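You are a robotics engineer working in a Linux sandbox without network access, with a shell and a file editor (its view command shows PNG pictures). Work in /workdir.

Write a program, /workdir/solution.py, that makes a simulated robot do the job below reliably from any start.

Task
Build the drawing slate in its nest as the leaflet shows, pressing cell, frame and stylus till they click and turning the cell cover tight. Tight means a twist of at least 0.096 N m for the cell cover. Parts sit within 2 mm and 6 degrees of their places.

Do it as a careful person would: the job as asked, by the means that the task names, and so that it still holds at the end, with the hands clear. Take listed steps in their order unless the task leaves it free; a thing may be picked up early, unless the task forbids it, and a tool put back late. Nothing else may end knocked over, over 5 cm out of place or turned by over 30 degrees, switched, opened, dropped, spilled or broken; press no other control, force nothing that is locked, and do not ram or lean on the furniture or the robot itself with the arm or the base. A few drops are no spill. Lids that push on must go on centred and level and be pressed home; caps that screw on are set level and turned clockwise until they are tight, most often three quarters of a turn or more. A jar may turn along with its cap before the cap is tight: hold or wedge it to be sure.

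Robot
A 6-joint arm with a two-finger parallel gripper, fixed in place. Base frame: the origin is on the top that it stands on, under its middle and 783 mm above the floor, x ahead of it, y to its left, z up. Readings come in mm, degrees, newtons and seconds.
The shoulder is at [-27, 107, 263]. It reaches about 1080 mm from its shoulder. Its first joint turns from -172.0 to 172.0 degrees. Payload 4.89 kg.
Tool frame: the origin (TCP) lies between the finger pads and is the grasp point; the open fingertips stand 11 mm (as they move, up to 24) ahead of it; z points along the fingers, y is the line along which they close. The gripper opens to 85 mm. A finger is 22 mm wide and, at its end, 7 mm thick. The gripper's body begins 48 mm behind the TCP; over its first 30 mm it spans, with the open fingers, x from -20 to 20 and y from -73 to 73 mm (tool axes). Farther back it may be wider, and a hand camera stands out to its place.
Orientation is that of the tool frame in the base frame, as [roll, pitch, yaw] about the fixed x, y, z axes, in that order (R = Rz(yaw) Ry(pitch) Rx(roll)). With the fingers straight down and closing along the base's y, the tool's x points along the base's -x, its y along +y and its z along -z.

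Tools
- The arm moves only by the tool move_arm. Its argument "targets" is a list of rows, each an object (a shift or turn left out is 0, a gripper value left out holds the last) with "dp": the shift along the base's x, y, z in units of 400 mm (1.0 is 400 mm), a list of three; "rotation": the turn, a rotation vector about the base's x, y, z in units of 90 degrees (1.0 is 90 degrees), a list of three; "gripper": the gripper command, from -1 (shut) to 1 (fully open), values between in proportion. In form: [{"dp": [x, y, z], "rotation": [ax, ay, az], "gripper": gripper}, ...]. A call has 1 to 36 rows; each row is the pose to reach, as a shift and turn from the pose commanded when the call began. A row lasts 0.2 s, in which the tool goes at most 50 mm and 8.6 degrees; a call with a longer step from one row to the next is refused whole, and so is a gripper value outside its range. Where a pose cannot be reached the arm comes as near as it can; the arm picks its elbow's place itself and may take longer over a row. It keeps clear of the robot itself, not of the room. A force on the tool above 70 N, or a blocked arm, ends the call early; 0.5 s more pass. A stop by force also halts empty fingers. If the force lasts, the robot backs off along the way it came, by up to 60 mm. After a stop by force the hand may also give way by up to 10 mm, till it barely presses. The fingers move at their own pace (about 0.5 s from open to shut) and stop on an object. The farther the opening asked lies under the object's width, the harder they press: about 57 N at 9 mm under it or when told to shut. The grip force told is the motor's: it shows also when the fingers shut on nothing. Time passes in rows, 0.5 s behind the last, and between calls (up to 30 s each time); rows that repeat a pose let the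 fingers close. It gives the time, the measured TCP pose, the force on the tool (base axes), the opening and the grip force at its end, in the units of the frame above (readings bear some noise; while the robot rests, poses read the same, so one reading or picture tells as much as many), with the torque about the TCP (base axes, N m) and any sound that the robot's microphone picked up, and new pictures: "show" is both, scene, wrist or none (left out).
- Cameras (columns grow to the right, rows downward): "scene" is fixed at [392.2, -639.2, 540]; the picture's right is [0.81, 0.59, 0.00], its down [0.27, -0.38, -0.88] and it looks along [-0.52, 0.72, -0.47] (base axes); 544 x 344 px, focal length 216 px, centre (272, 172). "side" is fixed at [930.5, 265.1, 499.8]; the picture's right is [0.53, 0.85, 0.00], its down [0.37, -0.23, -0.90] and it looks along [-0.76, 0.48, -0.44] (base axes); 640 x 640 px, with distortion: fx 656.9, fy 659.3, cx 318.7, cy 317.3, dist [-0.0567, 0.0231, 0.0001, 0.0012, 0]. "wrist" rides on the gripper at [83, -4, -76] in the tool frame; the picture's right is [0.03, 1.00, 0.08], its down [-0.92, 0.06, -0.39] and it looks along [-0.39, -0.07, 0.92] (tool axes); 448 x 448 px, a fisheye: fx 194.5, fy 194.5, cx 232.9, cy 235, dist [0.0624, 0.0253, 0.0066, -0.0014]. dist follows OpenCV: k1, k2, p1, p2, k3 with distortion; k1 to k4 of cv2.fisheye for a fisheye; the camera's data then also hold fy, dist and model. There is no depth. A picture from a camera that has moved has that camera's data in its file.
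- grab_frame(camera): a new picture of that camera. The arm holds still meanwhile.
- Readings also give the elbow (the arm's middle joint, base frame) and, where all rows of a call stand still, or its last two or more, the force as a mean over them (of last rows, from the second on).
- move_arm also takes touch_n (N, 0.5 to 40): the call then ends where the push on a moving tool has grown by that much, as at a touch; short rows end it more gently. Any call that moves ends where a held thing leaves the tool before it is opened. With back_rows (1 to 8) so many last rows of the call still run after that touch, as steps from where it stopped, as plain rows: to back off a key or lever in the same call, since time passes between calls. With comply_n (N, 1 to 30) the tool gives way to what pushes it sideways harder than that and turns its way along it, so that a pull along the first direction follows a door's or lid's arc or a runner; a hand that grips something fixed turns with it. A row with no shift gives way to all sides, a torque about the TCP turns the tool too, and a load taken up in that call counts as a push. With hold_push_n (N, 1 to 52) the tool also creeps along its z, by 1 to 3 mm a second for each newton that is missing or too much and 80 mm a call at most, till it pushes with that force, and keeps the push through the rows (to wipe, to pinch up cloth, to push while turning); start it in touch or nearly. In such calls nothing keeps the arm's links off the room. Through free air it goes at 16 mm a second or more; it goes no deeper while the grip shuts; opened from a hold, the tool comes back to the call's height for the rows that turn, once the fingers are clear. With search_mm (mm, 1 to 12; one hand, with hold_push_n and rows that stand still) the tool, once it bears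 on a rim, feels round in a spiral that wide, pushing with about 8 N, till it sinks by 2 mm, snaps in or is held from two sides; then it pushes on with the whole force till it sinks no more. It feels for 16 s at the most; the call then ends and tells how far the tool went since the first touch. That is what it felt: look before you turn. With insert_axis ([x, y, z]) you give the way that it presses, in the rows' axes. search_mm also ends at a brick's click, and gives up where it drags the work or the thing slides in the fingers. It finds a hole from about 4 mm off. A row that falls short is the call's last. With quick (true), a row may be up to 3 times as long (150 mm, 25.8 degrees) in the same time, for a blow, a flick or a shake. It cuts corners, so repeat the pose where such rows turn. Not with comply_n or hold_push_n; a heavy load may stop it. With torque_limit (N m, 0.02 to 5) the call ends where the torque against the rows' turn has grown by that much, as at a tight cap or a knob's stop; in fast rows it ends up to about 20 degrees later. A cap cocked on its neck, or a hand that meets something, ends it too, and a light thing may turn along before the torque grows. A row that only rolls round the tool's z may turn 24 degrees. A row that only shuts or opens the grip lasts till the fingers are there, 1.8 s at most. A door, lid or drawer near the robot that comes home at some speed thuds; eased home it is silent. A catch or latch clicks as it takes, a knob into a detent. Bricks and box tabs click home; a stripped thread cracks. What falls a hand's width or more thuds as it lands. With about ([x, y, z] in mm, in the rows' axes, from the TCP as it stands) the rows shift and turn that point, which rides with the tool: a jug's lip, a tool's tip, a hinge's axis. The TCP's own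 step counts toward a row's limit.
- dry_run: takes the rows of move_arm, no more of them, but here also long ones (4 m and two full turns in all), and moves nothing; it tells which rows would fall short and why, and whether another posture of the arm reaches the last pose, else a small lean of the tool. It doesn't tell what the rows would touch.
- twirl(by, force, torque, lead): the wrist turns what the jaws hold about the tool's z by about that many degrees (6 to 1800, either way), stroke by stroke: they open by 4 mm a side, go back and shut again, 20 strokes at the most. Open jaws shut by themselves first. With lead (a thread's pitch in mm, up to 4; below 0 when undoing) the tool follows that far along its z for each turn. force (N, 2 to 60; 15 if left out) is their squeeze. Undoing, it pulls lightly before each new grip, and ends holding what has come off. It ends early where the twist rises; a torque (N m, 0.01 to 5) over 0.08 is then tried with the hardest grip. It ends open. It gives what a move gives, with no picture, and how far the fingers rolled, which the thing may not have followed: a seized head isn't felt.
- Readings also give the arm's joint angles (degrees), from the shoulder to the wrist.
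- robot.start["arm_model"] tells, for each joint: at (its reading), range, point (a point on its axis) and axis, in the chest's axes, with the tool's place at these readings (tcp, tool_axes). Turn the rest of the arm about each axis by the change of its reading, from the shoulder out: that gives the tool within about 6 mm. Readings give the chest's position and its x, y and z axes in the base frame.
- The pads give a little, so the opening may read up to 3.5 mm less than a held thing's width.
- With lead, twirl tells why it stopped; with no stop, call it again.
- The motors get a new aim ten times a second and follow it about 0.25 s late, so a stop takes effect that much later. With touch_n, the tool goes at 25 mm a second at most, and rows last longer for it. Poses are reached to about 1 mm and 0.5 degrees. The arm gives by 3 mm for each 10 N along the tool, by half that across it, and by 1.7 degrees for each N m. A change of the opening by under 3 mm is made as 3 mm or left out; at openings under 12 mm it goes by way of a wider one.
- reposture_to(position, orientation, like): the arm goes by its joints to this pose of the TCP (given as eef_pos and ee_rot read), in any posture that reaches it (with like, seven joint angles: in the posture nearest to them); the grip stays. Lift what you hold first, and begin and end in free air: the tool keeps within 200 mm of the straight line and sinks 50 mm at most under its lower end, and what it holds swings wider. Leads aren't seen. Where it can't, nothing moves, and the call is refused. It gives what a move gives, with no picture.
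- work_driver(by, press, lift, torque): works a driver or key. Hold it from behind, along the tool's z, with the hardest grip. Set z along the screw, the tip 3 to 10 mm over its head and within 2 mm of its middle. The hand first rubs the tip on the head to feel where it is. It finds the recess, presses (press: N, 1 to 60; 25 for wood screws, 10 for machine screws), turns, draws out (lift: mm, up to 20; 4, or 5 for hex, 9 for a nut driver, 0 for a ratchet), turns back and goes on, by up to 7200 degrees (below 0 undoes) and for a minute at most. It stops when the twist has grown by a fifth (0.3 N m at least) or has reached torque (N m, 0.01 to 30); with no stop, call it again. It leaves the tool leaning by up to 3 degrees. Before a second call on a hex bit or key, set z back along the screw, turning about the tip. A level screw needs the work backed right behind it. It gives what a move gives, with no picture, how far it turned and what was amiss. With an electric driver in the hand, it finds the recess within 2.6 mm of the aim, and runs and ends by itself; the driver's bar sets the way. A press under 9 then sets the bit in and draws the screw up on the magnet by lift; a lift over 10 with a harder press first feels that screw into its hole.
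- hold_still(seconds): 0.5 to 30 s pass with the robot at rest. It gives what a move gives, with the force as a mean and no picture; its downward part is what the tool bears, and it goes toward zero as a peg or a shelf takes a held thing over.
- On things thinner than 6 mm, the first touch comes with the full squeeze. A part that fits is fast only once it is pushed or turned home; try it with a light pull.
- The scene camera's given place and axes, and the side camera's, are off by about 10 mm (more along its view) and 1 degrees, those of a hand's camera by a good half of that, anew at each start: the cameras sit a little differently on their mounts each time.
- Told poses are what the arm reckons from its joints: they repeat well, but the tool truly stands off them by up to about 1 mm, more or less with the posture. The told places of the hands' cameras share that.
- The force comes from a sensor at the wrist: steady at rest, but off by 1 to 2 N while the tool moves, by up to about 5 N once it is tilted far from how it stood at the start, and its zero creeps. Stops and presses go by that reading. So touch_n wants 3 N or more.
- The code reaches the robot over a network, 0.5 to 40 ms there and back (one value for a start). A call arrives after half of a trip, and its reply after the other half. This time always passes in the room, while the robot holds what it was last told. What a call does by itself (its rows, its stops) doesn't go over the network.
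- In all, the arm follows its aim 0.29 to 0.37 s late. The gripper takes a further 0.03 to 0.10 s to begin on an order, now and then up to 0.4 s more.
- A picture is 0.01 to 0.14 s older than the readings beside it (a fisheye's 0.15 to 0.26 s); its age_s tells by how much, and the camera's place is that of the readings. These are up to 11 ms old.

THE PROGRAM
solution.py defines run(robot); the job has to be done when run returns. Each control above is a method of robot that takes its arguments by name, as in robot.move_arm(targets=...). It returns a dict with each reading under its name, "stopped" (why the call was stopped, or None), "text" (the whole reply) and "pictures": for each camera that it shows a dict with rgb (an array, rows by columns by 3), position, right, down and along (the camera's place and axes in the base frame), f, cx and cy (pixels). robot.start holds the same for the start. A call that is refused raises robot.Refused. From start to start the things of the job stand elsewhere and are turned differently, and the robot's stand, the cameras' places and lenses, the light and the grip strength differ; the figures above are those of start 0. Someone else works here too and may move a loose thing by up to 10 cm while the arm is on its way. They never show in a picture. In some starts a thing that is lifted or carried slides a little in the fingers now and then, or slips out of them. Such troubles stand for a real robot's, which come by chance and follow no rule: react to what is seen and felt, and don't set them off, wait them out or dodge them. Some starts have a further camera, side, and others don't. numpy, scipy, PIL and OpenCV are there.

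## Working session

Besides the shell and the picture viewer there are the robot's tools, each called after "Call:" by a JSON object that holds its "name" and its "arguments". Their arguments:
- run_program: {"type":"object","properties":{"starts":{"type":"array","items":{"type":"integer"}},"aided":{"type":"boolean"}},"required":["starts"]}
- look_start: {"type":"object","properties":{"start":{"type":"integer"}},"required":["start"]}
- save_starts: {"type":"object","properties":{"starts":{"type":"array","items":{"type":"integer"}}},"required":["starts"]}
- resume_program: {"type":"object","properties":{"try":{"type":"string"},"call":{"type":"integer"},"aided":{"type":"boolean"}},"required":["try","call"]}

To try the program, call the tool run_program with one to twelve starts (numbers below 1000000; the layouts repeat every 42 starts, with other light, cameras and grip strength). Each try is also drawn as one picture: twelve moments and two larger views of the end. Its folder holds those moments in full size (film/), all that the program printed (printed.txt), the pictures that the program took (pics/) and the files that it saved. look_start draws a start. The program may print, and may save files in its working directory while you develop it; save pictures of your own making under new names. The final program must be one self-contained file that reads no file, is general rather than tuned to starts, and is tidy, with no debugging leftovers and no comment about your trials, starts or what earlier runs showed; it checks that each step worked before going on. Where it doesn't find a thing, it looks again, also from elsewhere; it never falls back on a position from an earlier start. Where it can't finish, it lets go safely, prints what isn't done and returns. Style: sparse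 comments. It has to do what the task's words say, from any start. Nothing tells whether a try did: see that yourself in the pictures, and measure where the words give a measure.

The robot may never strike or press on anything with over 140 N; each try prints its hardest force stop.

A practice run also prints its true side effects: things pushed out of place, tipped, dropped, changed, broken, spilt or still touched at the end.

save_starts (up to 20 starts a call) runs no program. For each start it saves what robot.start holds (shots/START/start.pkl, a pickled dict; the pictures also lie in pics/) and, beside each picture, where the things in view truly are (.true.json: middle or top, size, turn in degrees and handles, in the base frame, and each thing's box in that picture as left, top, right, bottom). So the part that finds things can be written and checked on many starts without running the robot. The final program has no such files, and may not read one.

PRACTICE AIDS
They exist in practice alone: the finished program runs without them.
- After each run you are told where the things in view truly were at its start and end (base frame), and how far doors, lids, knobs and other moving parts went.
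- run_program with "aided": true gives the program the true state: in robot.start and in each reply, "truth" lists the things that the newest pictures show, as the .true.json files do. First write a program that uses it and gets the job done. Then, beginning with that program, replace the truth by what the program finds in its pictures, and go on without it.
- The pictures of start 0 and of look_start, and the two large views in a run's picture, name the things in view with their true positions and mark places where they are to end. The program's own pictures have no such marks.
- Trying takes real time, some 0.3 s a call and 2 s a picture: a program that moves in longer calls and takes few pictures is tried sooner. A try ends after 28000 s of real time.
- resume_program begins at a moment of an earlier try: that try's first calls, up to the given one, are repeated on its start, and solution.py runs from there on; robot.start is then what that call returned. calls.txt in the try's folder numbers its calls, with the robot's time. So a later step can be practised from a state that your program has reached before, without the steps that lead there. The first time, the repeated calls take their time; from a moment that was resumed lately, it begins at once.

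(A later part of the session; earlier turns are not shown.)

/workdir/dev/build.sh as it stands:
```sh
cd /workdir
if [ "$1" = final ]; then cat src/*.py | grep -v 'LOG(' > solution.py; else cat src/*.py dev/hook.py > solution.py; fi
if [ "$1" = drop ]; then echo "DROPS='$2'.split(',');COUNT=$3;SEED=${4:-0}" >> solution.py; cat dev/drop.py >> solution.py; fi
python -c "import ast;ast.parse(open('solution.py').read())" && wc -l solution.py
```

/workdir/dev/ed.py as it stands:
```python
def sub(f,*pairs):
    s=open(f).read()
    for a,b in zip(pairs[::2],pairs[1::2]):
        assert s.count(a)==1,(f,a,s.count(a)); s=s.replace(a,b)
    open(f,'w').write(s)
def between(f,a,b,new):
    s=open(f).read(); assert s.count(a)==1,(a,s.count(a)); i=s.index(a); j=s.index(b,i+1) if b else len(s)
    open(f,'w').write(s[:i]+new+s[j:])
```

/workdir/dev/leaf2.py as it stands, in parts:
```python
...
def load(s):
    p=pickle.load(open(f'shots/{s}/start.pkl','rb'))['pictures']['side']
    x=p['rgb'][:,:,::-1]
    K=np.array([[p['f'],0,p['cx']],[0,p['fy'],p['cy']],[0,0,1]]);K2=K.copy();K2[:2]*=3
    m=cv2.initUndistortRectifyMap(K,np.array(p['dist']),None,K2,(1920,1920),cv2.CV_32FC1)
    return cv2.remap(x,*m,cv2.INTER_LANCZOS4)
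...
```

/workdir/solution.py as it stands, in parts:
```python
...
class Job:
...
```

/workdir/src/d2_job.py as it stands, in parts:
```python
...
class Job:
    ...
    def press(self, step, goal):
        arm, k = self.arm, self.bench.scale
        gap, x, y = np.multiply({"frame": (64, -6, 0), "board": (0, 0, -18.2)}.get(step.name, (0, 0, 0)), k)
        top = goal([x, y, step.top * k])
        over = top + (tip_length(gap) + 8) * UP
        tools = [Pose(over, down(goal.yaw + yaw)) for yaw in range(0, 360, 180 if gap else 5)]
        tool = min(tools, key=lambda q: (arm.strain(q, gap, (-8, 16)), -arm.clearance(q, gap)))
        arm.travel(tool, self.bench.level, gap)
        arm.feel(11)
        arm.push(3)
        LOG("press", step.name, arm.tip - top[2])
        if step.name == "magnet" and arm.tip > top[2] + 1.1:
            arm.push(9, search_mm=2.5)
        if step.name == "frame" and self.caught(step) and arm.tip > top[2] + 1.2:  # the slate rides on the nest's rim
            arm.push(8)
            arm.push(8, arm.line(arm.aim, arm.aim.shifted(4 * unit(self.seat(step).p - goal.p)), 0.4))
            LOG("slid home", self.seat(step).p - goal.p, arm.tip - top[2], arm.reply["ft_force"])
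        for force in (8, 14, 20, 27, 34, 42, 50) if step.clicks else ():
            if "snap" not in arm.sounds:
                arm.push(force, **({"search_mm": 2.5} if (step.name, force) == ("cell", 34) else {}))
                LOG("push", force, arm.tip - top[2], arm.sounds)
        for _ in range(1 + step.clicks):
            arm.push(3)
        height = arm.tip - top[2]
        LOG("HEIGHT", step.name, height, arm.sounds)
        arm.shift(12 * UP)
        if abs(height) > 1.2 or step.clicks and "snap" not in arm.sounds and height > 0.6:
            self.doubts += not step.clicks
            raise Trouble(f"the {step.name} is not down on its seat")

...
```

Call:
{"name": "run_program", "arguments": {"starts": [4225]}}

```text
start 4225: the program ran to its end; ended at 913 s after 523 calls; force stops 0; side effects: none; picture: runs/077_start4225/film.png
truly, at the start (base frame, mm): round magnet middle [929.0, 275.0, 12.0], turned -129.0 degrees; round magnet middle [866.0, 204.0, 12.0], turned 27.0 degrees; slate circuit board middle [598.0, 90.0, 12.0], turned 33.0 degrees; erase key middle [817.0, 273.0, 3.0], turned -79.0 degrees; lock slider middle [702.0, -13.0, 5.0], turned -23.0 degrees; screen panel middle [524.0, 13.0, 12.0], turned -108.0 degrees; coin cell middle [789.0, 135.0, 11.0], turned -113.0 degrees; slate frame middle [428.0, 80.0, 14.0], turned 47.0 degrees; cell cover middle [733.0, 151.0, 3.0], turned 109.0 degrees; stylus middle [668.0, -5.0, 1.0], turned 37.0 degrees; toy handle number two middle [383.0, 348.0, 3.0], turned -132.0 degrees; battery middle [392.0, 340.0, 7.0], turned -132.0 degrees; front shell middle [568.0, 567.0, 7.0], turned 37.0 degrees; front shell middle [355.0, 314.0, 7.0], turned 46.0 degrees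; battery middle [608.0, 588.0, 7.0], turned -141.0 degrees; toy handle number three middle [601.0, 597.0, 3.0], turned -141.0 degrees
truly, at the end (base frame, mm): round magnet middle [683.0, 240.0, 9.0], turned -75.0 degrees; round magnet middle [713.0, 268.0, 9.0], turned 86.0 degrees; slate circuit board middle [746.0, 299.0, 13.0], turned 43.0 degrees; erase key middle [757.0, 287.0, 18.0], turned -95.0 degrees; lock slider middle [745.0, 251.0, 15.0], turned 44.0 degrees; screen panel middle [698.0, 254.0, 15.0], turned -137.0 degrees; coin cell middle [736.0, 310.0, 14.0], turned -77.0 degrees; slate frame middle [710.0, 266.0, 19.0], turned 44.0 degrees; cell cover middle [736.0, 310.0, 24.0], turned 140.0 degrees; stylus middle [675.0, 279.0, 24.0], turned 44.0 degrees; slate back middle [710.0, 266.0, 10.0], turned 44.0 degrees; small parts board middle [881.0, 220.0, 3.0], turned 44.0 degrees; slate parts board middle [534.0, 64.0, 5.0], turned 47.0 degrees; slate leaflet middle [930.0, 502.0, 124.0], turned 41.0 degrees; battery middle [392.0, 340.0, 7.0], turned -132.0 degrees; toy handle number two middle [383.0, 348.0, 3.0], turned -132.0 degrees
troubles 0
```

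```bash
cd /workdir && grep -n -E "frame" runs/077_start4225/log.txt | head -20; grep -n -A14 "press frame" runs/077_start4225/log.txt | head -20
cat > dev/t.py <<'EOF'
import pickle
d=pickle.load(open('runs/077_start4225/log.pkl','rb'))
print([(round(b['t']),b['seen']['name']) for b in d['B']]); print(d['L'][0]['S'])
EOF
python dev/t.py
```

```text
78:  614 #85 inspect frame [-332.97 60.26 3.63] 2.97 4.15 [0.77 0.74] False
84:  663 #89 inspect frame [ 0.72 0.54 10.31] -0.03 0.51 [0.67 0.58] False
85:  663 #89 CHECK frame [0.72 0.54 1.54] -0.03 0.66
86:  671 #89 press frame 1.28
93:  685 #89 HEIGHT frame 0.39 snap
94:  693 #91 inspect frame [0.4 0.27 9.28] -0.12 0.65 [0.66 0.57] False
95:  693 #91 CHECK frame [0.4 0.27 0.51] -0.12 0.79
86:  671 #89 press frame 1.28
87-  672 #89 push 8 0.97 
88-  674 #89 push 14 0.73 
89-  676 #89 push 20 0.61 
90-  678 #89 push 27 0.41 
91-  680 #89 push 34 0.27 
92-  682 #89 push 42 -1.70 snap
93-  685 #89 HEIGHT frame 0.39 snap
94-  693 #91 inspect frame [0.4 0.27 9.28] -0.12 0.65 [0.66 0.57] False
95-  693 #91 CHECK frame [0.4 0.27 0.51] -0.12 0.79
96-  698 #93 inspect cover [-62.99 -99.35 -7.96] 65.48 0.00 [0.7 0.73] False
97-  698 #93 choose 0.31 26.04 [ 0. 0. 24.88] lean 0.00 yaw -45.12
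98-  702 #94 pre [-0.04 0.08 0.33] [0.7 0.71 0.64]
99-  710 #94 touched -0.90
100-  714 #94 grip [-0.35 0. 0.4 ] -0.14 21.60
[(101, 'magnet'), (164, 'magnet'), (216, 'board'), (290, 'cell'), (364, 'slider'), (482, 'key'), (551, 'screen'), (614, 'frame'), (698, 'cover'), (847, 'stylus')]
(array([709.95616411, 265.59456733,   4.12017333]), array([[ 7.22697154e-01, -6.91162990e-01,  1.59534706e-03],
       [ 6.91164785e-01,  7.22694338e-01, -2.03312375e-03],
       [ 2.52271601e-04,  2.57198046e-03,  9.99996661e-01]]), np.float64(0.9235807722105303))
```

```bash
cd /workdir && sh dev/build.sh && python dev/mkresume.py 077_start4225 620 all && cat >> solution.py <<'EOF'
_br=Job.bring
def _b2(self,step,goal):
    if step.name=='frame': self.arm.sounds='snap'
    return _br(self,step,goal)
Job.bring=_b2
EOF
```

```text
1771 solution.py
359
```

Call:
{"name": "resume_program", "arguments": {"try": "074_start4225", "call": 335, "aided": true}}

```text
start 4225: the program ran to its end; ended at 842 s after 140 calls; force stops 0; side effects: none; picture: runs/078_start4225/film.png
truly, at the start (base frame, mm): round magnet middle [929.0, 275.0, 12.0], turned -129.0 degrees; round magnet middle [866.0, 204.0, 12.0], turned 27.0 degrees; slate circuit board middle [598.0, 90.0, 12.0], turned 33.0 degrees; erase key middle [817.0, 273.0, 3.0], turned -79.0 degrees; lock slider middle [702.0, -13.0, 5.0], turned -23.0 degrees; screen panel middle [524.0, 13.0, 12.0], turned -108.0 degrees; coin cell middle [789.0, 135.0, 11.0], turned -113.0 degrees; slate frame middle [428.0, 80.0, 14.0], turned 47.0 degrees; cell cover middle [733.0, 151.0, 3.0], turned 109.0 degrees; stylus middle [668.0, -5.0, 1.0], turned 37.0 degrees; toy handle number two middle [383.0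, 348.0, 3.0], turned -132.0 degrees; battery middle [392.0, 340.0, 7.0], turned -132.0 degrees; front shell middle [568.0, 567.0, 7.0], turned 37.0 degrees; front shell middle [355.0, 314.0, 7.0], turned 46.0 degrees; battery middle [608.0, 588.0, 7.0], turned -141.0 degrees; toy handle number three middle [601.0, 597.0, 3.0], turned -141.0 degrees
truly, at the end (base frame, mm): erase key middle [758.0, 287.0, 18.0], turned -95.0 degrees; lock slider middle [745.0, 250.0, 15.0], turned 44.0 degrees; screen panel middle [699.0, 254.0, 15.0], turned -136.0 degrees; slate frame middle [710.0, 266.0, 19.0], turned 44.0 degrees; cell cover middle [736.0, 310.0, 24.0], turned 143.0 degrees; stylus middle [675.0, 279.0, 24.0], turned 44.0 degrees; slate back middle [710.0, 266.0, 10.0], turned 44.0 degrees; small parts board middle [881.0, 220.0, 3.0], turned 44.0 degrees; slate parts board middle [534.0, 64.0, 5.0], turned 47.0 degrees; slate leaflet middle [930.0, 502.0, 124.0], turned 41.0 degrees; battery middle [392.0, 340.0, 7.0], turned -132.0 degrees; toy handle number two middle [383.0, 348.0, 3.0], turned -132.0 degrees; front shell middle [568.0, 567.0, 7.0], turned 37.0 degrees; front shell middle [355.0, 314.0, 7.0], turned 46.0 degrees
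troubles 0
```

```bash
cd /workdir && head -16 runs/078_start4225/log.txt | cut -c1-220; cat > dev/t.py <<'EOF'
import pickle
d=pickle.load(open('runs/078_start4225/log.pkl','rb'))
for c in d['C'][3:16]: print(c['time'],c['eef_pos'],c['ee_rot'],c['ft_force'],c['stopped'],c['heard'],c['opt'],c['n'])
EOF
python dev/t.py
```

```text
  605 #1 inspect frame [-0.11 2.75 13.32] 0.11 3.95 [0.67 0.61] False | err [0.25 0.14 0.53] -0.17 tilt 5
  605 #1 CHECK frame [-0.11 2.75 4.55] 0.11 3.80
  610 #3 inspect frame [-0.39 2.66 12.92] -0.03 4.44 [0.65 0.55] False | err [ 0.17 -0.13 0.13] -0.31 tilt 5
  610 #3 CHECK frame [-0.39 2.66 4.15] -0.03 4.29
  618 #3 press frame 6.20
  622 #3 slid home [ 2.11 -1.65 0. ] -0.01 [-2.2, -0.3, 8.1]
  626 #3 HEIGHT frame 0.20 snap
  633 #5 inspect frame [ 0.09 -0.28 9.45] 0.03 0.80 [0.68 0.62] False | err [ 0.15 -0.53 0.66] -0.25 tilt 0
  633 #5 CHECK frame [ 0.09 -0.28 0.67] 0.03 0.93
  639 #7 inspect cover [-63.18 -99. -6.92] 65.57 0.00 [0.72 0.71] False | err [-0.29 -0.61 0.21] 0.00 tilt 0
  639 #7 choose 0.34 26.04 [ 0. 0. 24.88] lean 0.00 yaw -44.97
  642 #8 pre [ 0.03 -0.03 -0.04] [0.71 0.73 0.73] | err [-0.26 -0.63 0.18] 0.00 tilt 0
  649 #8 touched -1.57
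  652 #9 grip [-0.17 0. 0.77] -0.54 22.80 | hand [-0.03 -0.51 -5.99] -76 tilt 0
  656 #10 carried -0.54 | hand [-0.23 0.47 -6.59] -75 tilt 0
  660 #11 poke 0 0 [-0.05 -0.12 -5.45] slid 0.50
609.7 [709.7, 265.6, 84.3] [180.0, 0.0, 176.4] [0.2, -0.7, -0.5] None None {} 6
613.0 [704.2, 263.6, 46.6] [179.9, 0.0, -136.4] [-0.2, -0.9, 0.0] None None {} 11
614.5 [704.2, 263.4, 44.6] [179.8, 0.0, -136.4] [-0.5, 0.0, 1.1] stopped in row 5: the force on the tool changed by as much as was asked; the commanded pose now lies on the row's line, as far along as the tool got None {'touch_n': 3.5} 10
615.8 [704.3, 263.4, 44.6] [179.8, 0.0, -136.4] [-0.3, 0.2, 1.4] stopped in row 4: the force on the tool changed by as much as was asked; the commanded pose now lies on the row's line, as far along as the tool got None {'touch_n': 3.5} 8
617.6 [704.4, 263.4, 44.4] [179.8, 0.0, -136.4] [-0.7, -0.2, 3.0] None None {'hold_push_n': 3} 6
619.5 [704.3, 263.7, 43.9] [179.5, 0.1, -136.4] [0.0, 1.3, 6.7] None None {'hold_push_n': 8} 6
622.1 [706.8, 260.8, 38.1] [179.9, 0.0, -136.4] [-2.2, -0.3, 8.1] None None {'hold_push_n': 8} 10
624.0 [706.7, 261.0, 38.4] [179.9, 0.0, -136.4] [-0.9, 0.5, 3.2] None None {'hold_push_n': 3} 6
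625.8 [706.7, 261.0, 38.4] [179.9, 0.0, -136.4] [-0.7, 0.5, 3.4] None None {'hold_push_n': 3} 6
626.6 [707.4, 260.5, 49.3] [179.9, 0.0, -136.4] [-0.2, 0.0, -0.2] None None {} 1
628.0 [707.0, 260.5, 64.1] [179.9, 0.0, -136.4] [-0.2, -1.2, -0.2] None None {} 3
631.0 [785.8, 260.3, 83.8] [-179.7, 0.2, 176.5] [-0.8, -0.1, -0.3] None None {} 11
633.2 [709.4, 265.3, 83.9] [-180.0, 0.0, 176.5] [0.0, 0.0, 0.5] None None {} 6
```

```bash
cd /workdir && cat > dev/e.py <<'EOF'
from ed import *
sub('src/d2_job.py','{"frame": (64, -6, 0)','{"frame": (64, -9, 0)')
EOF
python dev/e.py && sh dev/build.sh final && python dev/unused.py; awk 'length>120' solution.py; grep -c -E "LOG|truth|open\(|pickle" solution.py; rm -rf bak/src_079; cp -r src bak/src_079
```

```text
1693 solution.py
0
```

Call:
{"name": "run_program", "arguments": {"starts": [8400,8401,8402,8405,8408,8411,8413,8414,8415,8418,8420,8425]}}

```text
start 8400: the program ran to its end; ended at 915 s after 492 calls; force stops 0; side effects: none; picture: runs/079_start8400/film.png
truly, at the start (base frame, mm): round magnet middle [321.0, 643.0, 13.0], turned -79.0 degrees; round magnet middle [302.0, 838.0, 13.0], turned -101.0 degrees; slate circuit board middle [272.0, 504.0, 13.0], turned 92.0 degrees; erase key middle [242.0, 746.0, 3.0], turned -138.0 degrees; lock slider middle [257.0, 639.0, 6.0], turned 97.0 degrees; screen panel middle [267.0, 394.0, 13.0], turned -97.0 degrees; coin cell middle [310.0, 737.0, 12.0], turned -89.0 degrees; slate frame middle [83.0, 487.0, 11.0], turned -97.0 degrees; cell cover middle [315.0, 876.0, 10.0], turned -15.0 degrees; stylus middle [394.0, 484.0, 1.0], turned 111.0 degrees; toy handle number two middle [-104.0, 480.0, 3.0], turned -79.0 degrees; battery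 middle [-93.0, 482.0, 7.0], turned -79.0 degrees; front shell middle [-172.0, 759.0, 7.0], turned 90.0 degrees; front shell middle [-94.0, 437.0, 7.0], turned 99.0 degrees; foam tray middle [-447.0, 495.0, 21.0], turned -80.0 degrees; battery middle [-165.0, 804.0, 7.0], turned -88.0 degrees
truly, at the end (base frame, mm): round magnet middle [155.0, 699.0, 10.0], turned -41.0 degrees; round magnet middle [161.0, 655.0, 10.0], turned -82.0 degrees; slate circuit board middle [148.0, 748.0, 14.0], turned 97.0 degrees; erase key middle [166.0, 750.0, 20.0], turned -150.0 degrees; lock slider middle [191.0, 716.0, 16.0], turned 97.0 degrees; screen panel middle [158.0, 678.0, 16.0], turned -83.0 degrees; coin cell middle [133.0, 746.0, 16.0], turned -64.0 degrees; slate frame middle [156.0, 695.0, 21.0], turned 97.0 degrees; cell cover middle [133.0, 746.0, 26.0], turned -5.0 degrees; stylus middle [121.0, 673.0, 27.0], turned 97.0 degrees; slate back middle [156.0, 695.0, 12.0], turned 97.0 degrees; small parts board middle [309.0, 764.0, 4.0], turned 95.0 degrees; slate parts board middle [235.0, 437.0, 6.0], turned 91.0 degrees; slate leaflet middle [106.0, 1019.0, 134.0], turned 97.0 degrees; toy handle number two middle [-104.0, 480.0, 3.0], turned -79.0 degrees; front shell middle [-94.0, 437.0, 7.0], turned 99.0 degrees

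start 8401: the program ran to its end; ended at 923 s after 503 calls; force stops 0; side effects: none; picture: runs/079_start8401/film.png
truly, at the start (base frame, mm): round magnet middle [332.0, 836.0, 6.0], turned -132.0 degrees; round magnet middle [293.0, 744.0, 6.0], turned -123.0 degrees; slate circuit board middle [128.0, 551.0, 6.0], turned 83.0 degrees; erase key middle [246.0, 796.0, -3.0], turned -107.0 degrees; lock slider middle [228.0, 608.0, -2.0], turned -64.0 degrees; screen panel middle [110.0, 448.0, 6.0], turned -112.0 degrees; coin cell middle [260.0, 650.0, 5.0], turned 67.0 degrees; slate frame middle [50.0, 557.0, 7.0], turned -110.0 degrees; cell cover middle [353.0, 747.0, -3.0], turned 25.0 degrees; stylus middle [277.0, 500.0, -6.0], turned 49.0 degrees; slate parts board middle [82.0, 497.0, -1.0], turned 77.0 degrees; slate back middle [148.0, 758.0, 4.0], turned 77.0 degrees; battery middle [-159.0, 647.0, 0.0], turned -99.0 degrees; toy handle number two middle [-171.0, 648.0, -3.0], turned -99.0 degrees; front shell middle [-176.0, 605.0, 1.0], turned 79.0 degrees; battery lead middle [-197.0, 633.0, 7.0]
truly, at the end (base frame, mm): round magnet middle [149.0, 762.0, 3.0], turned 124.0 degrees; round magnet middle [139.0, 722.0, 3.0], turned -51.0 degrees; slate circuit board middle [160.0, 807.0, 7.0], turned 76.0 degrees; erase key middle [177.0, 803.0, 12.0], turned -150.0 degrees; lock slider middle [186.0, 765.0, 8.0], turned -103.0 degrees; screen panel middle [144.0, 742.0, 8.0], turned -103.0 degrees; coin cell middle [146.0, 810.0, 8.0], turned 74.0 degrees; slate frame middle [148.0, 758.0, 13.0], turned 77.0 degrees; cell cover middle [145.0, 810.0, 17.0], turned -46.0 degrees; stylus middle [111.0, 750.0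, 18.0], turned 77.0 degrees; small parts board middle [303.0, 769.0, -3.0], turned 71.0 degrees; slate back middle [148.0, 758.0, 4.0], turned 77.0 degrees; slate parts board middle [82.0, 497.0, -1.0], turned 77.0 degrees; slate leaflet middle [216.0, 1079.0, 129.0], turned 77.0 degrees; battery middle [-159.0, 647.0, 0.0], turned -99.0 degrees; toy handle number two middle [-171.0, 648.0, -3.0], turned -99.0 degrees

start 8402: the program ran to its end; ended at 1118 s after 598 calls; force stops 0; side effects: none; picture: runs/079_start8402/film.png
truly, at the start (base frame, mm): round magnet middle [469.0, -509.0, 15.0], turned 115.0 degrees; round magnet middle [624.0, -648.0, 15.0], turned -49.0 degrees; slate circuit board middle [432.0, -404.0, 15.0], turned 132.0 degrees; erase key middle [613.0, -310.0, 5.0], turned 75.0 degrees; lock slider middle [640.0, -601.0, 2.0], turned 142.0 degrees; screen panel middle [353.0, -319.0, 15.0], turned 128.0 degrees; coin cell middle [549.0, -578.0, 14.0], turned 155.0 degrees; slate frame middle [476.0, -217.0, 17.0], turned -92.0 degrees; cell cover middle [603.0, -701.0, 5.0], turned -35.0 degrees; stylus middle [256.0, -386.0, 2.0], turned 150.0 degrees; front shell middle [626.0, -90.0, 8.0], turned -38.0 degrees; battery middle [656.0, -125.0, 8.0], turned 144.0 degrees; toy handle number two middle [662.0, -116.0, 4.0], turned 144.0 degrees
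truly, at the end (base frame, mm): round magnet middle [619.0, -453.0, 12.0], turned -168.0 degrees; round magnet middle [585.0, -423.0, 12.0], turned -146.0 degrees; slate circuit board middle [657.0, -485.0, 16.0], turned -40.0 degrees; erase key middle [645.0, -499.0, 22.0], turned 37.0 degrees; lock slider middle [603.0, -490.0, 18.0], turned 140.0 degrees; screen panel middle [602.0, -438.0, 18.0], turned 140.0 degrees; coin cell middle [668.0, -473.0, 17.0], turned -180.0 degrees; slate frame middle [616.0, -450.0, 23.0], turned -40.0 degrees; cell cover middle [668.0, -473.0, 28.0], turned -132.0 degrees; stylus middle [626.0, -410.0, 28.0], turned -40.0 degrees; slate back middle [616.0, -450.0, 13.0], turned -40.0 degrees; small parts board middle [566.0, -594.0, 5.0], turned -40.0 degrees; slate parts board middle [409.0, -332.0, 8.0], turned -46.0 degrees; slate leaflet middle [872.0, -655.0, 134.0], turned -40.0 degrees; battery middle [656.0, -125.0, 8.0], turned 144.0 degrees; toy handle number two middle [662.0, -116.0, 4.0], turned 144.0 degrees
Trying the slider again: something is in the way beside the slider.
Trying the cover again: the cover is off its seat.

start 8405: the program ran to its end; ended at 1049 s after 553 calls; force stops 0; side effects: none; picture: runs/079_start8405/film.png
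truly, at the start (base frame, mm): round magnet middle [176.0, 652.0, 16.0], turned -91.0 degrees; round magnet middle [210.0, 868.0, 16.0], turned -121.0 degrees; slate circuit board middle [124.0, 553.0, 16.0], turned -132.0 degrees; erase key middle [248.0, 801.0, 6.0], turned -146.0 degrees; lock slider middle [176.0, 629.0, 15.0], turned 173.0 degrees; screen panel middle [110.0, 436.0, 16.0], turned 66.0 degrees; coin cell middle [188.0, 757.0, 15.0], turned 58.0 degrees; slate frame middle [11.0, 542.0, 16.0], turned 133.0 degrees; cell cover middle [223.0, 889.0, 13.0], turned 75.0 degrees; stylus middle [61.0, 320.0, 4.0], turned -171.0 degrees
truly, at the end (base frame, mm): round magnet middle [41.0, 697.0, 13.0], turned -111.0 degrees; round magnet middle [46.0, 742.0, 13.0], turned -112.0 degrees; slate circuit board middle [50.0, 791.0, 17.0], turned 84.0 degrees; erase key middle [68.0, 789.0, 23.0], turned -21.0 degrees; lock slider middle [85.0, 750.0, 19.0], turned -96.0 degrees; screen panel middle [43.0, 719.0, 19.0], turned 84.0 degrees; coin cell middle [35.0, 792.0, 18.0], turned 86.0 degrees; slate frame middle [45.0, 738.0, 24.0], turned 84.0 degrees; cell cover middle [35.0, 793.0, 28.0], turned -117.0 degrees; stylus middle [6.0, 724.0, 29.0], turned 84.0 degrees; slate back middle [45.0, 738.0, 14.0], turned 84.0 degrees; small parts board middle [193.0, 785.0, 6.0], turned 81.0 degrees; slate parts board middle [77.0, 488.0, 9.0], turned 83.0 degrees; battery middle [-245.0, 586.0, 9.0], turned -92.0 degrees; toy handle number two middle [-256.0, 587.0, 6.0], turned -92.0 degrees; front shell middle [-256.0, 542.0, 9.0], turned 86.0 degrees
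Trying the cover again: the cover is off its seat.

start 8408: the program ran to its end; ended at 987 s after 537 calls; force stops 0; side effects: none; picture: runs/079_start8408/film.png
truly, at the start (base frame, mm): round magnet middle [441.0, -489.0, 8.0], turned -16.0 degrees; round magnet middle [517.0, -557.0, 8.0], turned 144.0 degrees; slate circuit board middle [397.0, -364.0, 9.0], turned -48.0 degrees; erase key middle [473.0, -587.0, -1.0], turned 6.0 degrees; lock slider middle [627.0, -644.0, 7.0], turned -90.0 degrees; screen panel middle [306.0, -302.0, 8.0], turned -60.0 degrees; coin cell middle [588.0, -626.0, 7.0], turned 158.0 degrees; slate frame middle [496.0, -250.0, 6.0], turned 89.0 degrees; cell cover middle [419.0, -550.0, 0.0], turned -60.0 degrees; stylus middle [228.0, -343.0, 2.0], turned -48.0 degrees; slate parts board middle [365.0, -301.0, 2.0], turned -37.0 degrees; small parts board middle [532.0, -573.0, -1.0], turned -43.0 degrees; slate back middle [595.0, -442.0, 7.0], turned -42.0 degrees
truly, at the end (base frame, mm): round magnet middle [598.0, -444.0, 6.0], turned 64.0 degrees; round magnet middle [566.0, -415.0, 6.0], turned -155.0 degrees; slate circuit board middle [634.0, -476.0, 10.0], turned -42.0 degrees; erase key middle [622.0, -488.0, 15.0], turned 38.0 degrees; lock slider middle [582.0, -479.0, 11.0], turned -42.0 degrees; screen panel middle [582.0, -430.0, 11.0], turned -42.0 degrees; coin cell middle [644.0, -464.0, 11.0], turned 169.0 degrees; slate frame middle [595.0, -441.0, 16.0], turned -42.0 degrees; cell cover middle [643.0, -465.0, 21.0], turned -39.0 degrees; stylus middle [228.0, -343.0, 2.0], turned -48.0 degrees; slate back middle [595.0, -441.0, 7.0], turned -42.0 degrees; small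 parts board middle [532.0, -573.0, -1.0], turned -43.0 degrees; slate parts board middle [365.0, -301.0, 2.0], turned -37.0 degrees; slate leaflet middle [842.0, -648.0, 126.0], turned -42.0 degrees; battery middle [643.0, -119.0, 3.0], turned 142.0 degrees; toy handle number two middle [650.0, -109.0, -1.0], turned 142.0 degrees
Stopped: the stylus was not found. Not done: stylus.

start 8411: the program ran to its end; ended at 966 s after 507 calls; force stops 0; side effects: none; picture: runs/079_start8411/film.png
truly, at the start (base frame, mm): round magnet middle [286.0, 958.0, 11.0], turned -91.0 degrees; round magnet middle [242.0, 769.0, 11.0], turned -115.0 degrees; slate circuit board middle [161.0, 641.0, 13.0], turned -110.0 degrees; erase key middle [339.0, 850.0, 3.0], turned 112.0 degrees; lock slider middle [316.0, 747.0, 5.0], turned 13.0 degrees; screen panel middle [134.0, 522.0, 13.0], turned 84.0 degrees; coin cell middle [261.0, 860.0, 10.0], turned -106.0 degrees; slate frame middle [41.0, 613.0, 13.0], turned 20.0 degrees; cell cover middle [325.0, 806.0, 3.0], turned -33.0 degrees; stylus middle [27.0, 519.0, 15.0], turned 175.0 degrees; front shell middle [-177.0, 670.0, 6.0], turned 81.0 degrees; battery middle [-162.0, 712.0, 6.0], turned -97.0 degrees; toy handle number two middle [-173.0, 714.0, 3.0], turned -97.0 degrees
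truly, at the end (base frame, mm): round magnet middle [133.0, 796.0, 10.0], turned 126.0 degrees; round magnet middle [142.0, 840.0, 10.0], turned -38.0 degrees; slate circuit board middle [150.0, 889.0, 14.0], turned 79.0 degrees; erase key middle [168.0, 886.0, 20.0], turned 149.0 degrees; lock slider middle [182.0, 845.0, 16.0], turned 79.0 degrees; screen panel middle [137.0, 818.0, 16.0], turned 79.0 degrees; coin cell middle [135.0, 892.0, 15.0], turned -73.0 degrees; slate frame middle [141.0, 836.0, 21.0], turned 79.0 degrees; cell cover middle [135.0, 892.0, 26.0], turned -82.0 degrees; stylus middle [100.0, 825.0, 26.0], turned 79.0 degrees; slate back middle [141.0, 836.0, 11.0], turned 79.0 degrees; small parts board middle [269.0, 884.0, 3.0], turned 76.0 degrees; slate parts board middle [110.0, 577.0, 6.0], turned 80.0 degrees; toy handle number two middle [-173.0, 714.0, 3.0], turned -97.0 degrees; front shell middle [-177.0, 670.0, 6.0], turned 81.0 degrees; front shell middle [-149.0, 1000.0, 6.0], turned 72.0 degrees

start 8413: the program ran to its end; ended at 1096 s after 612 calls; force stops 0; side effects: none; picture: runs/079_start8413/film.png
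truly, at the start (base frame, mm): round magnet middle [467.0, -607.0, 10.0], turned 131.0 degrees; round magnet middle [611.0, -755.0, 10.0], turned -52.0 degrees; slate circuit board middle [427.0, -407.0, 8.0], turned 127.0 degrees; erase key middle [400.0, -557.0, -1.0], turned 28.0 degrees; lock slider middle [598.0, -379.0, 1.0], turned 67.0 degrees; screen panel middle [360.0, -326.0, 8.0], turned 128.0 degrees; coin cell middle [542.0, -677.0, 9.0], turned -32.0 degrees; slate frame middle [483.0, -258.0, 13.0], turned 166.0 degrees; cell cover middle [578.0, -709.0, 6.0], turned -114.0 degrees; stylus middle [275.0, -444.0, -3.0], turned 102.0 degrees
truly, at the end (base frame, mm): round magnet middle [617.0, -540.0, 5.0], turned -172.0 degrees; round magnet middle [590.0, -509.0, 5.0], turned -55.0 degrees; slate circuit board middle [648.0, -575.0, 9.0], turned -49.0 degrees; erase key middle [635.0, -586.0, 15.0], turned 96.0 degrees; lock slider middle [598.0, -572.0, 11.0], turned 131.0 degrees; screen panel middle [604.0, -525.0, 11.0], turned 132.0 degrees; coin cell middle [659.0, -566.0, 10.0], turned -17.0 degrees; slate frame middle [614.0, -538.0, 16.0], turned -48.0 degrees; cell cover middle [659.0, -565.0, 20.0], turned -135.0 degrees; stylus middle [629.0, -502.0, 21.0], turned -48.0 degrees; slate back middle [614.0, -538.0, 7.0], turned -48.0 degrees; small parts board middle [557.0, -697.0, 0.0], turned -45.0 degrees; battery middle [701.0, -222.0, 3.0], turned 136.0 degrees; slate parts board middle [408.0, -335.0, 2.0], turned -50.0 degrees; toy handle number two middle [708.0, -214.0, -1.0], turned 136.0 degrees; front shell middle [676.0, -183.0, 3.0], turned -46.0 degrees
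Trying the screen again: it slipped out of the fingers.
Trying the frame again: it slipped out of the fingers.
Trying the cover again: it slipped out of the fingers.

start 8414: the program ran to its end; ended at 898 s after 477 calls; force stops 0; side effects: none; picture: runs/079_start8414/film.png
truly, at the start (base frame, mm): round magnet middle [746.0, -98.0, 9.0], turned 174.0 degrees; round magnet middle [944.0, -107.0, 9.0], turned -9.0 degrees; slate circuit board middle [643.0, -23.0, 12.0], turned -179.0 degrees; erase key middle [832.0, -44.0, 1.0], turned -56.0 degrees; lock slider middle [754.0, 144.0, 3.0], turned 57.0 degrees; screen panel middle [523.0, 3.0, 11.0], turned 170.0 degrees; coin cell middle [846.0, -99.0, 8.0], turned 7.0 degrees; slate frame middle [448.0, 90.0, 10.0], turned -141.0 degrees; cell cover middle [934.0, -167.0, 2.0], turned -37.0 degrees; stylus middle [508.0, -88.0, 5.0], turned 91.0 degrees; slate parts board middle [575.0, 26.0, 4.0], turned -11.0 degrees; slate back middle [823.0, 37.0, 10.0], turned -4.0 degrees; battery middle [663.0, 323.0, 4.0], turned 180.0 degrees; front shell middle [619.0, 333.0, 4.0], turned -2.0 degrees; toy handle number two middle [663.0, 334.0, 0.0], turned 180.0 degrees; small parts board middle [870.0, -103.0, 1.0], turned -3.0 degrees
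truly, at the end (base frame, mm): round magnet middle [827.0, 36.0, 8.0], turned -130.0 degrees; round magnet middle [781.0, 40.0, 8.0], turned 32.0 degrees; slate circuit board middle [879.0, 32.0, 13.0], turned -4.0 degrees; erase key middle [877.0, 13.0, 19.0], turned 11.0 degrees; lock slider middle [837.0, -4.0, 14.0], turned -4.0 degrees; screen panel middle [804.0, 38.0, 14.0], turned 176.0 degrees; coin cell middle [880.0, 49.0, 14.0], turned 29.0 degrees; slate frame middle [823.0, 37.0, 19.0], turned -4.0 degrees; cell cover middle [880.0, 49.0, 25.0], turned 21.0 degrees; stylus middle [807.0, 77.0, 25.0], turned -4.0 degrees; slate back middle [823.0, 37.0, 10.0], turned -4.0 degrees; small parts board middle [870.0, -103.0, 1.0], turned -3.0 degrees; slate parts board middle [575.0, 26.0, 4.0], turned -11.0 degrees; slate leaflet middle [1156.0, 30.0, 125.0], turned -5.0 degrees; battery middle [663.0, 323.0, 4.0], turned 180.0 degrees; toy handle number two middle [663.0, 334.0, 0.0], turned 180.0 degrees
Trying the stylus again: something is in the way beside the stylus.

start 8415: the program ran to its end; ended at 1012 s after 572 calls; force stops 0; side effects: none; picture: runs/079_start8415/film.png
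truly, at the start (base frame, mm): round magnet middle [945.0, 41.0, 7.0], turned -142.0 degrees; round magnet middle [859.0, -16.0, 7.0], turned 58.0 degrees; slate circuit board middle [625.0, -56.0, 8.0], turned 7.0 degrees; erase key middle [1004.0, 35.0, -2.0], turned -5.0 degrees; lock slider middle [806.0, 41.0, -1.0], turned -169.0 degrees; screen panel middle [529.0, -114.0, 7.0], turned 17.0 degrees; coin cell middle [770.0, -74.0, 6.0], turned -113.0 degrees; slate frame middle [493.0, 3.0, 12.0], turned 114.0 degrees; cell cover middle [967.0, 69.0, 5.0], turned 86.0 degrees; stylus middle [714.0, -60.0, -4.0], turned -43.0 degrees; battery middle [453.0, 243.0, 1.0], turned -145.0 degrees; toy handle number two middle [447.0, 252.0, -2.0], turned -145.0 degrees; front shell middle [411.0, 226.0, 2.0], turned 33.0 degrees; front shell middle [677.0, 424.0, 2.0], turned 24.0 degrees; foam tray middle [326.0, 574.0, 16.0], turned -147.0 degrees; battery middle [721.0, 435.0, 1.0], turned -154.0 degrees
truly, at the end (base frame, mm): round magnet middle [751.0, 101.0, 5.0], turned -111.0 degrees; round magnet middle [713.0, 79.0, 5.0], turned 105.0 degrees; slate circuit board middle [792.0, 125.0, 9.0], turned 31.0 degrees; erase key middle [801.0, 110.0, 14.0], turned 9.0 degrees; lock slider middle [779.0, 75.0, 10.0], turned -149.0 degrees; screen panel middle [731.0, 90.0, 10.0], turned 30.0 degrees; coin cell middle [784.0, 138.0, 10.0], turned -167.0 degrees; slate frame middle [747.0, 99.0, 15.0], turned 30.0 degrees; cell cover middle [784.0, 138.0, 20.0], turned -42.0 degrees; stylus middle [713.0, 121.0, 21.0], turned 30.0 degrees; slate back middle [747.0, 99.0, 6.0], turned 30.0 degrees; small parts board middle [879.0, 1.0, -2.0], turned 35.0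 degrees; slate parts board middle [548.0, -62.0, 1.0], turned 28.0 degrees; slate leaflet middle [1025.0, 272.0, 125.0], turned 31.0 degrees; battery middle [453.0, 243.0, 1.0], turned -145.0 degrees; toy handle number two middle [447.0, 252.0, -2.0], turned -145.0 degrees

start 8418: the program ran to its end; ended at 962 s after 515 calls; force stops 0; side effects: none; picture: runs/079_start8418/film.png
truly, at the start (base frame, mm): round magnet middle [205.0, 678.0, 11.0], turned 94.0 degrees; round magnet middle [233.0, 880.0, 11.0], turned -95.0 degrees; slate circuit board middle [92.0, 563.0, 11.0], turned -114.0 degrees; erase key middle [286.0, 895.0, 1.0], turned -7.0 degrees; lock slider middle [277.0, 759.0, 4.0], turned -129.0 degrees; screen panel middle [86.0, 452.0, 11.0], turned -104.0 degrees; coin cell middle [219.0, 782.0, 10.0], turned 110.0 degrees; slate frame middle [-45.0, 479.0, 11.0], turned -7.0 degrees; cell cover middle [166.0, 825.0, 2.0], turned 131.0 degrees; stylus middle [126.0, 639.0, -1.0], turned -176.0 degrees; slate back middle [74.0, 772.0, 9.0], turned 82.0 degrees; slate parts board middle [53.0, 499.0, 4.0], turned 84.0 degrees; battery middle [-222.0, 633.0, 5.0], turned -94.0 degrees; toy handle number two middle [-234.0, 634.0, 1.0], turned -94.0 degrees; front shell middle [-235.0, 590.0, 5.0], turned 84.0 degrees; battery lead middle [-259.0, 616.0, 12.0]
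truly, at the end (base frame, mm): round magnet middle [74.0, 775.0, 8.0], turned 172.0 degrees; round magnet middle [69.0, 733.0, 8.0], turned -105.0 degrees; slate circuit board middle [81.0, 822.0, 12.0], turned 82.0 degrees; erase key middle [98.0, 819.0, 17.0], turned -46.0 degrees; lock slider middle [112.0, 781.0, 14.0], turned -98.0 degrees; screen panel middle [71.0, 754.0, 14.0], turned -98.0 degrees; coin cell middle [66.0, 824.0, 13.0], turned 144.0 degrees; slate frame middle [74.0, 771.0, 18.0], turned 82.0 degrees; cell cover middle [67.0, 824.0, 23.0], turned 59.0 degrees; stylus middle [37.0, 759.0, 24.0], turned 82.0 degrees; slate back middle [74.0, 771.0, 9.0], turned 82.0 degrees; small parts board middle [223.0, 806.0, 2.0], turned 82.0 degrees; slate parts board middle [53.0, 499.0, 4.0], turned 84.0 degrees; slate leaflet middle [113.0, 1098.0, 139.0], turned 82.0 degrees; battery middle [-222.0, 633.0, 5.0], turned -94.0 degrees; toy handle number two middle [-234.0, 634.0, 1.0], turned -94.0 degrees

start 8420: the program ran to its end; ended at 972 s after 533 calls; force stops 0; side effects: none; picture: runs/079_start8420/film.png
truly, at the start (base frame, mm): round magnet middle [928.0, 194.0, 9.0], turned -133.0 degrees; round magnet middle [850.0, 126.0, 9.0], turned 27.0 degrees; slate circuit board middle [642.0, 36.0, 10.0], turned 21.0 degrees; erase key middle [727.0, 105.0, 1.0], turned -66.0 degrees; lock slider middle [643.0, 169.0, -2.0], turned 134.0 degrees; screen panel middle [560.0, -42.0, 10.0], turned -136.0 degrees; coin cell middle [777.0, 44.0, 9.0], turned -124.0 degrees; slate frame middle [614.0, 61.0, 14.0], turned 120.0 degrees; cell cover middle [802.0, 42.0, 7.0], turned 159.0 degrees; stylus middle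 [582.0, -111.0, 4.0], turned 12.0 degrees; slate parts board middle [573.0, 12.0, 3.0], turned 40.0 degrees; front shell middle [380.0, 283.0, 5.0], turned 44.0 degrees; battery middle [417.0, 308.0, 4.0], turned -134.0 degrees; slate back middle [733.0, 225.0, 9.0], turned 42.0 degrees; toy handle number two middle [409.0, 316.0, 1.0], turned -134.0 degrees; battery lead middle [378.0, 319.0, 11.0]
truly, at the end (base frame, mm): round magnet middle [736.0, 227.0, 7.0], turned -92.0 degrees; round magnet middle [705.0, 199.0, 7.0], turned 84.0 degrees; slate circuit board middle [772.0, 258.0, 11.0], turned 42.0 degrees; erase key middle [783.0, 246.0, 17.0], turned -81.0 degrees; lock slider middle [769.0, 208.0, 13.0], turned 42.0 degrees; screen panel middle [720.0, 213.0, 13.0], turned -138.0 degrees; coin cell middle [762.0, 270.0, 12.0], turned -124.0 degrees; slate frame middle [733.0, 224.0, 18.0], turned 42.0 degrees; cell cover middle [761.0, 270.0, 22.0], turned 57.0 degrees; stylus middle [697.0, 239.0, 23.0], turned 42.0 degrees; slate back middle [733.0, 224.0, 9.0], turned 42.0 degrees; small parts board middle [870.0, 140.0, 1.0], turned 45.0 degrees; slate parts board middle [572.0, 15.0, 3.0], turned 41.0 degrees; slate leaflet middle [972.0, 464.0, 120.0], turned 41.0 degrees; battery middle [417.0, 308.0, 4.0], turned -134.0 degrees; toy handle number two middle [409.0, 316.0, 1.0], turned -134.0 degrees

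start 8425: the program ran to its end; ended at 994 s after 544 calls; force stops 0; side effects: none; picture: runs/079_start8425/film.png
truly, at the start (base frame, mm): round magnet middle [929.0, 275.0, 12.0], turned -129.0 degrees; round magnet middle [866.0, 204.0, 12.0], turned 27.0 degrees; slate circuit board middle [598.0, 90.0, 12.0], turned 33.0 degrees; erase key middle [817.0, 273.0, 3.0], turned -79.0 degrees; lock slider middle [702.0, -13.0, 5.0], turned -23.0 degrees; screen panel middle [524.0, 13.0, 12.0], turned -108.0 degrees; coin cell middle [789.0, 135.0, 11.0], turned -113.0 degrees; slate frame middle [428.0, 80.0, 14.0], turned 47.0 degrees; cell cover middle [733.0, 151.0, 3.0], turned 109.0 degrees; stylus middle [668.0, -5.0, 1.0], turned 37.0 degrees; slate parts board middle [534.0, 64.0, 5.0], turned 47.0 degrees; slate back middle [710.0, 266.0, 10.0], turned 44.0 degrees; front shell middle [355.0, 314.0, 7.0], turned 46.0 degrees; battery middle [392.0, 340.0, 7.0], turned -132.0 degrees; toy handle number two middle [383.0, 348.0, 3.0], turned -132.0 degrees; battery lead middle [352.0, 349.0, 14.0]
truly, at the end (base frame, mm): round magnet middle [683.0, 240.0, 9.0], turned -73.0 degrees; round magnet middle [713.0, 268.0, 9.0], turned 72.0 degrees; slate circuit board middle [746.0, 299.0, 13.0], turned 43.0 degrees; erase key middle [757.0, 287.0, 18.0], turned -111.0 degrees; lock slider middle [746.0, 251.0, 15.0], turned 44.0 degrees; screen panel middle [698.0, 254.0, 15.0], turned -137.0 degrees; coin cell middle [736.0, 310.0, 14.0], turned -79.0 degrees; slate frame middle [711.0, 266.0, 19.0], turned 44.0 degrees; cell cover middle [736.0, 310.0, 24.0], turned 138.0 degrees; stylus middle [675.0, 279.0, 24.0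], turned 44.0 degrees; slate back middle [711.0, 266.0, 10.0], turned 44.0 degrees; small parts board middle [881.0, 220.0, 3.0], turned 44.0 degrees; slate parts board middle [534.0, 64.0, 5.0], turned 47.0 degrees; slate leaflet middle [930.0, 502.0, 124.0], turned 41.0 degrees; battery middle [392.0, 340.0, 7.0], turned -132.0 degrees; toy handle number two middle [383.0, 348.0, 3.0], turned -132.0 degrees
Trying the cell again: the cell is no longer there.
```

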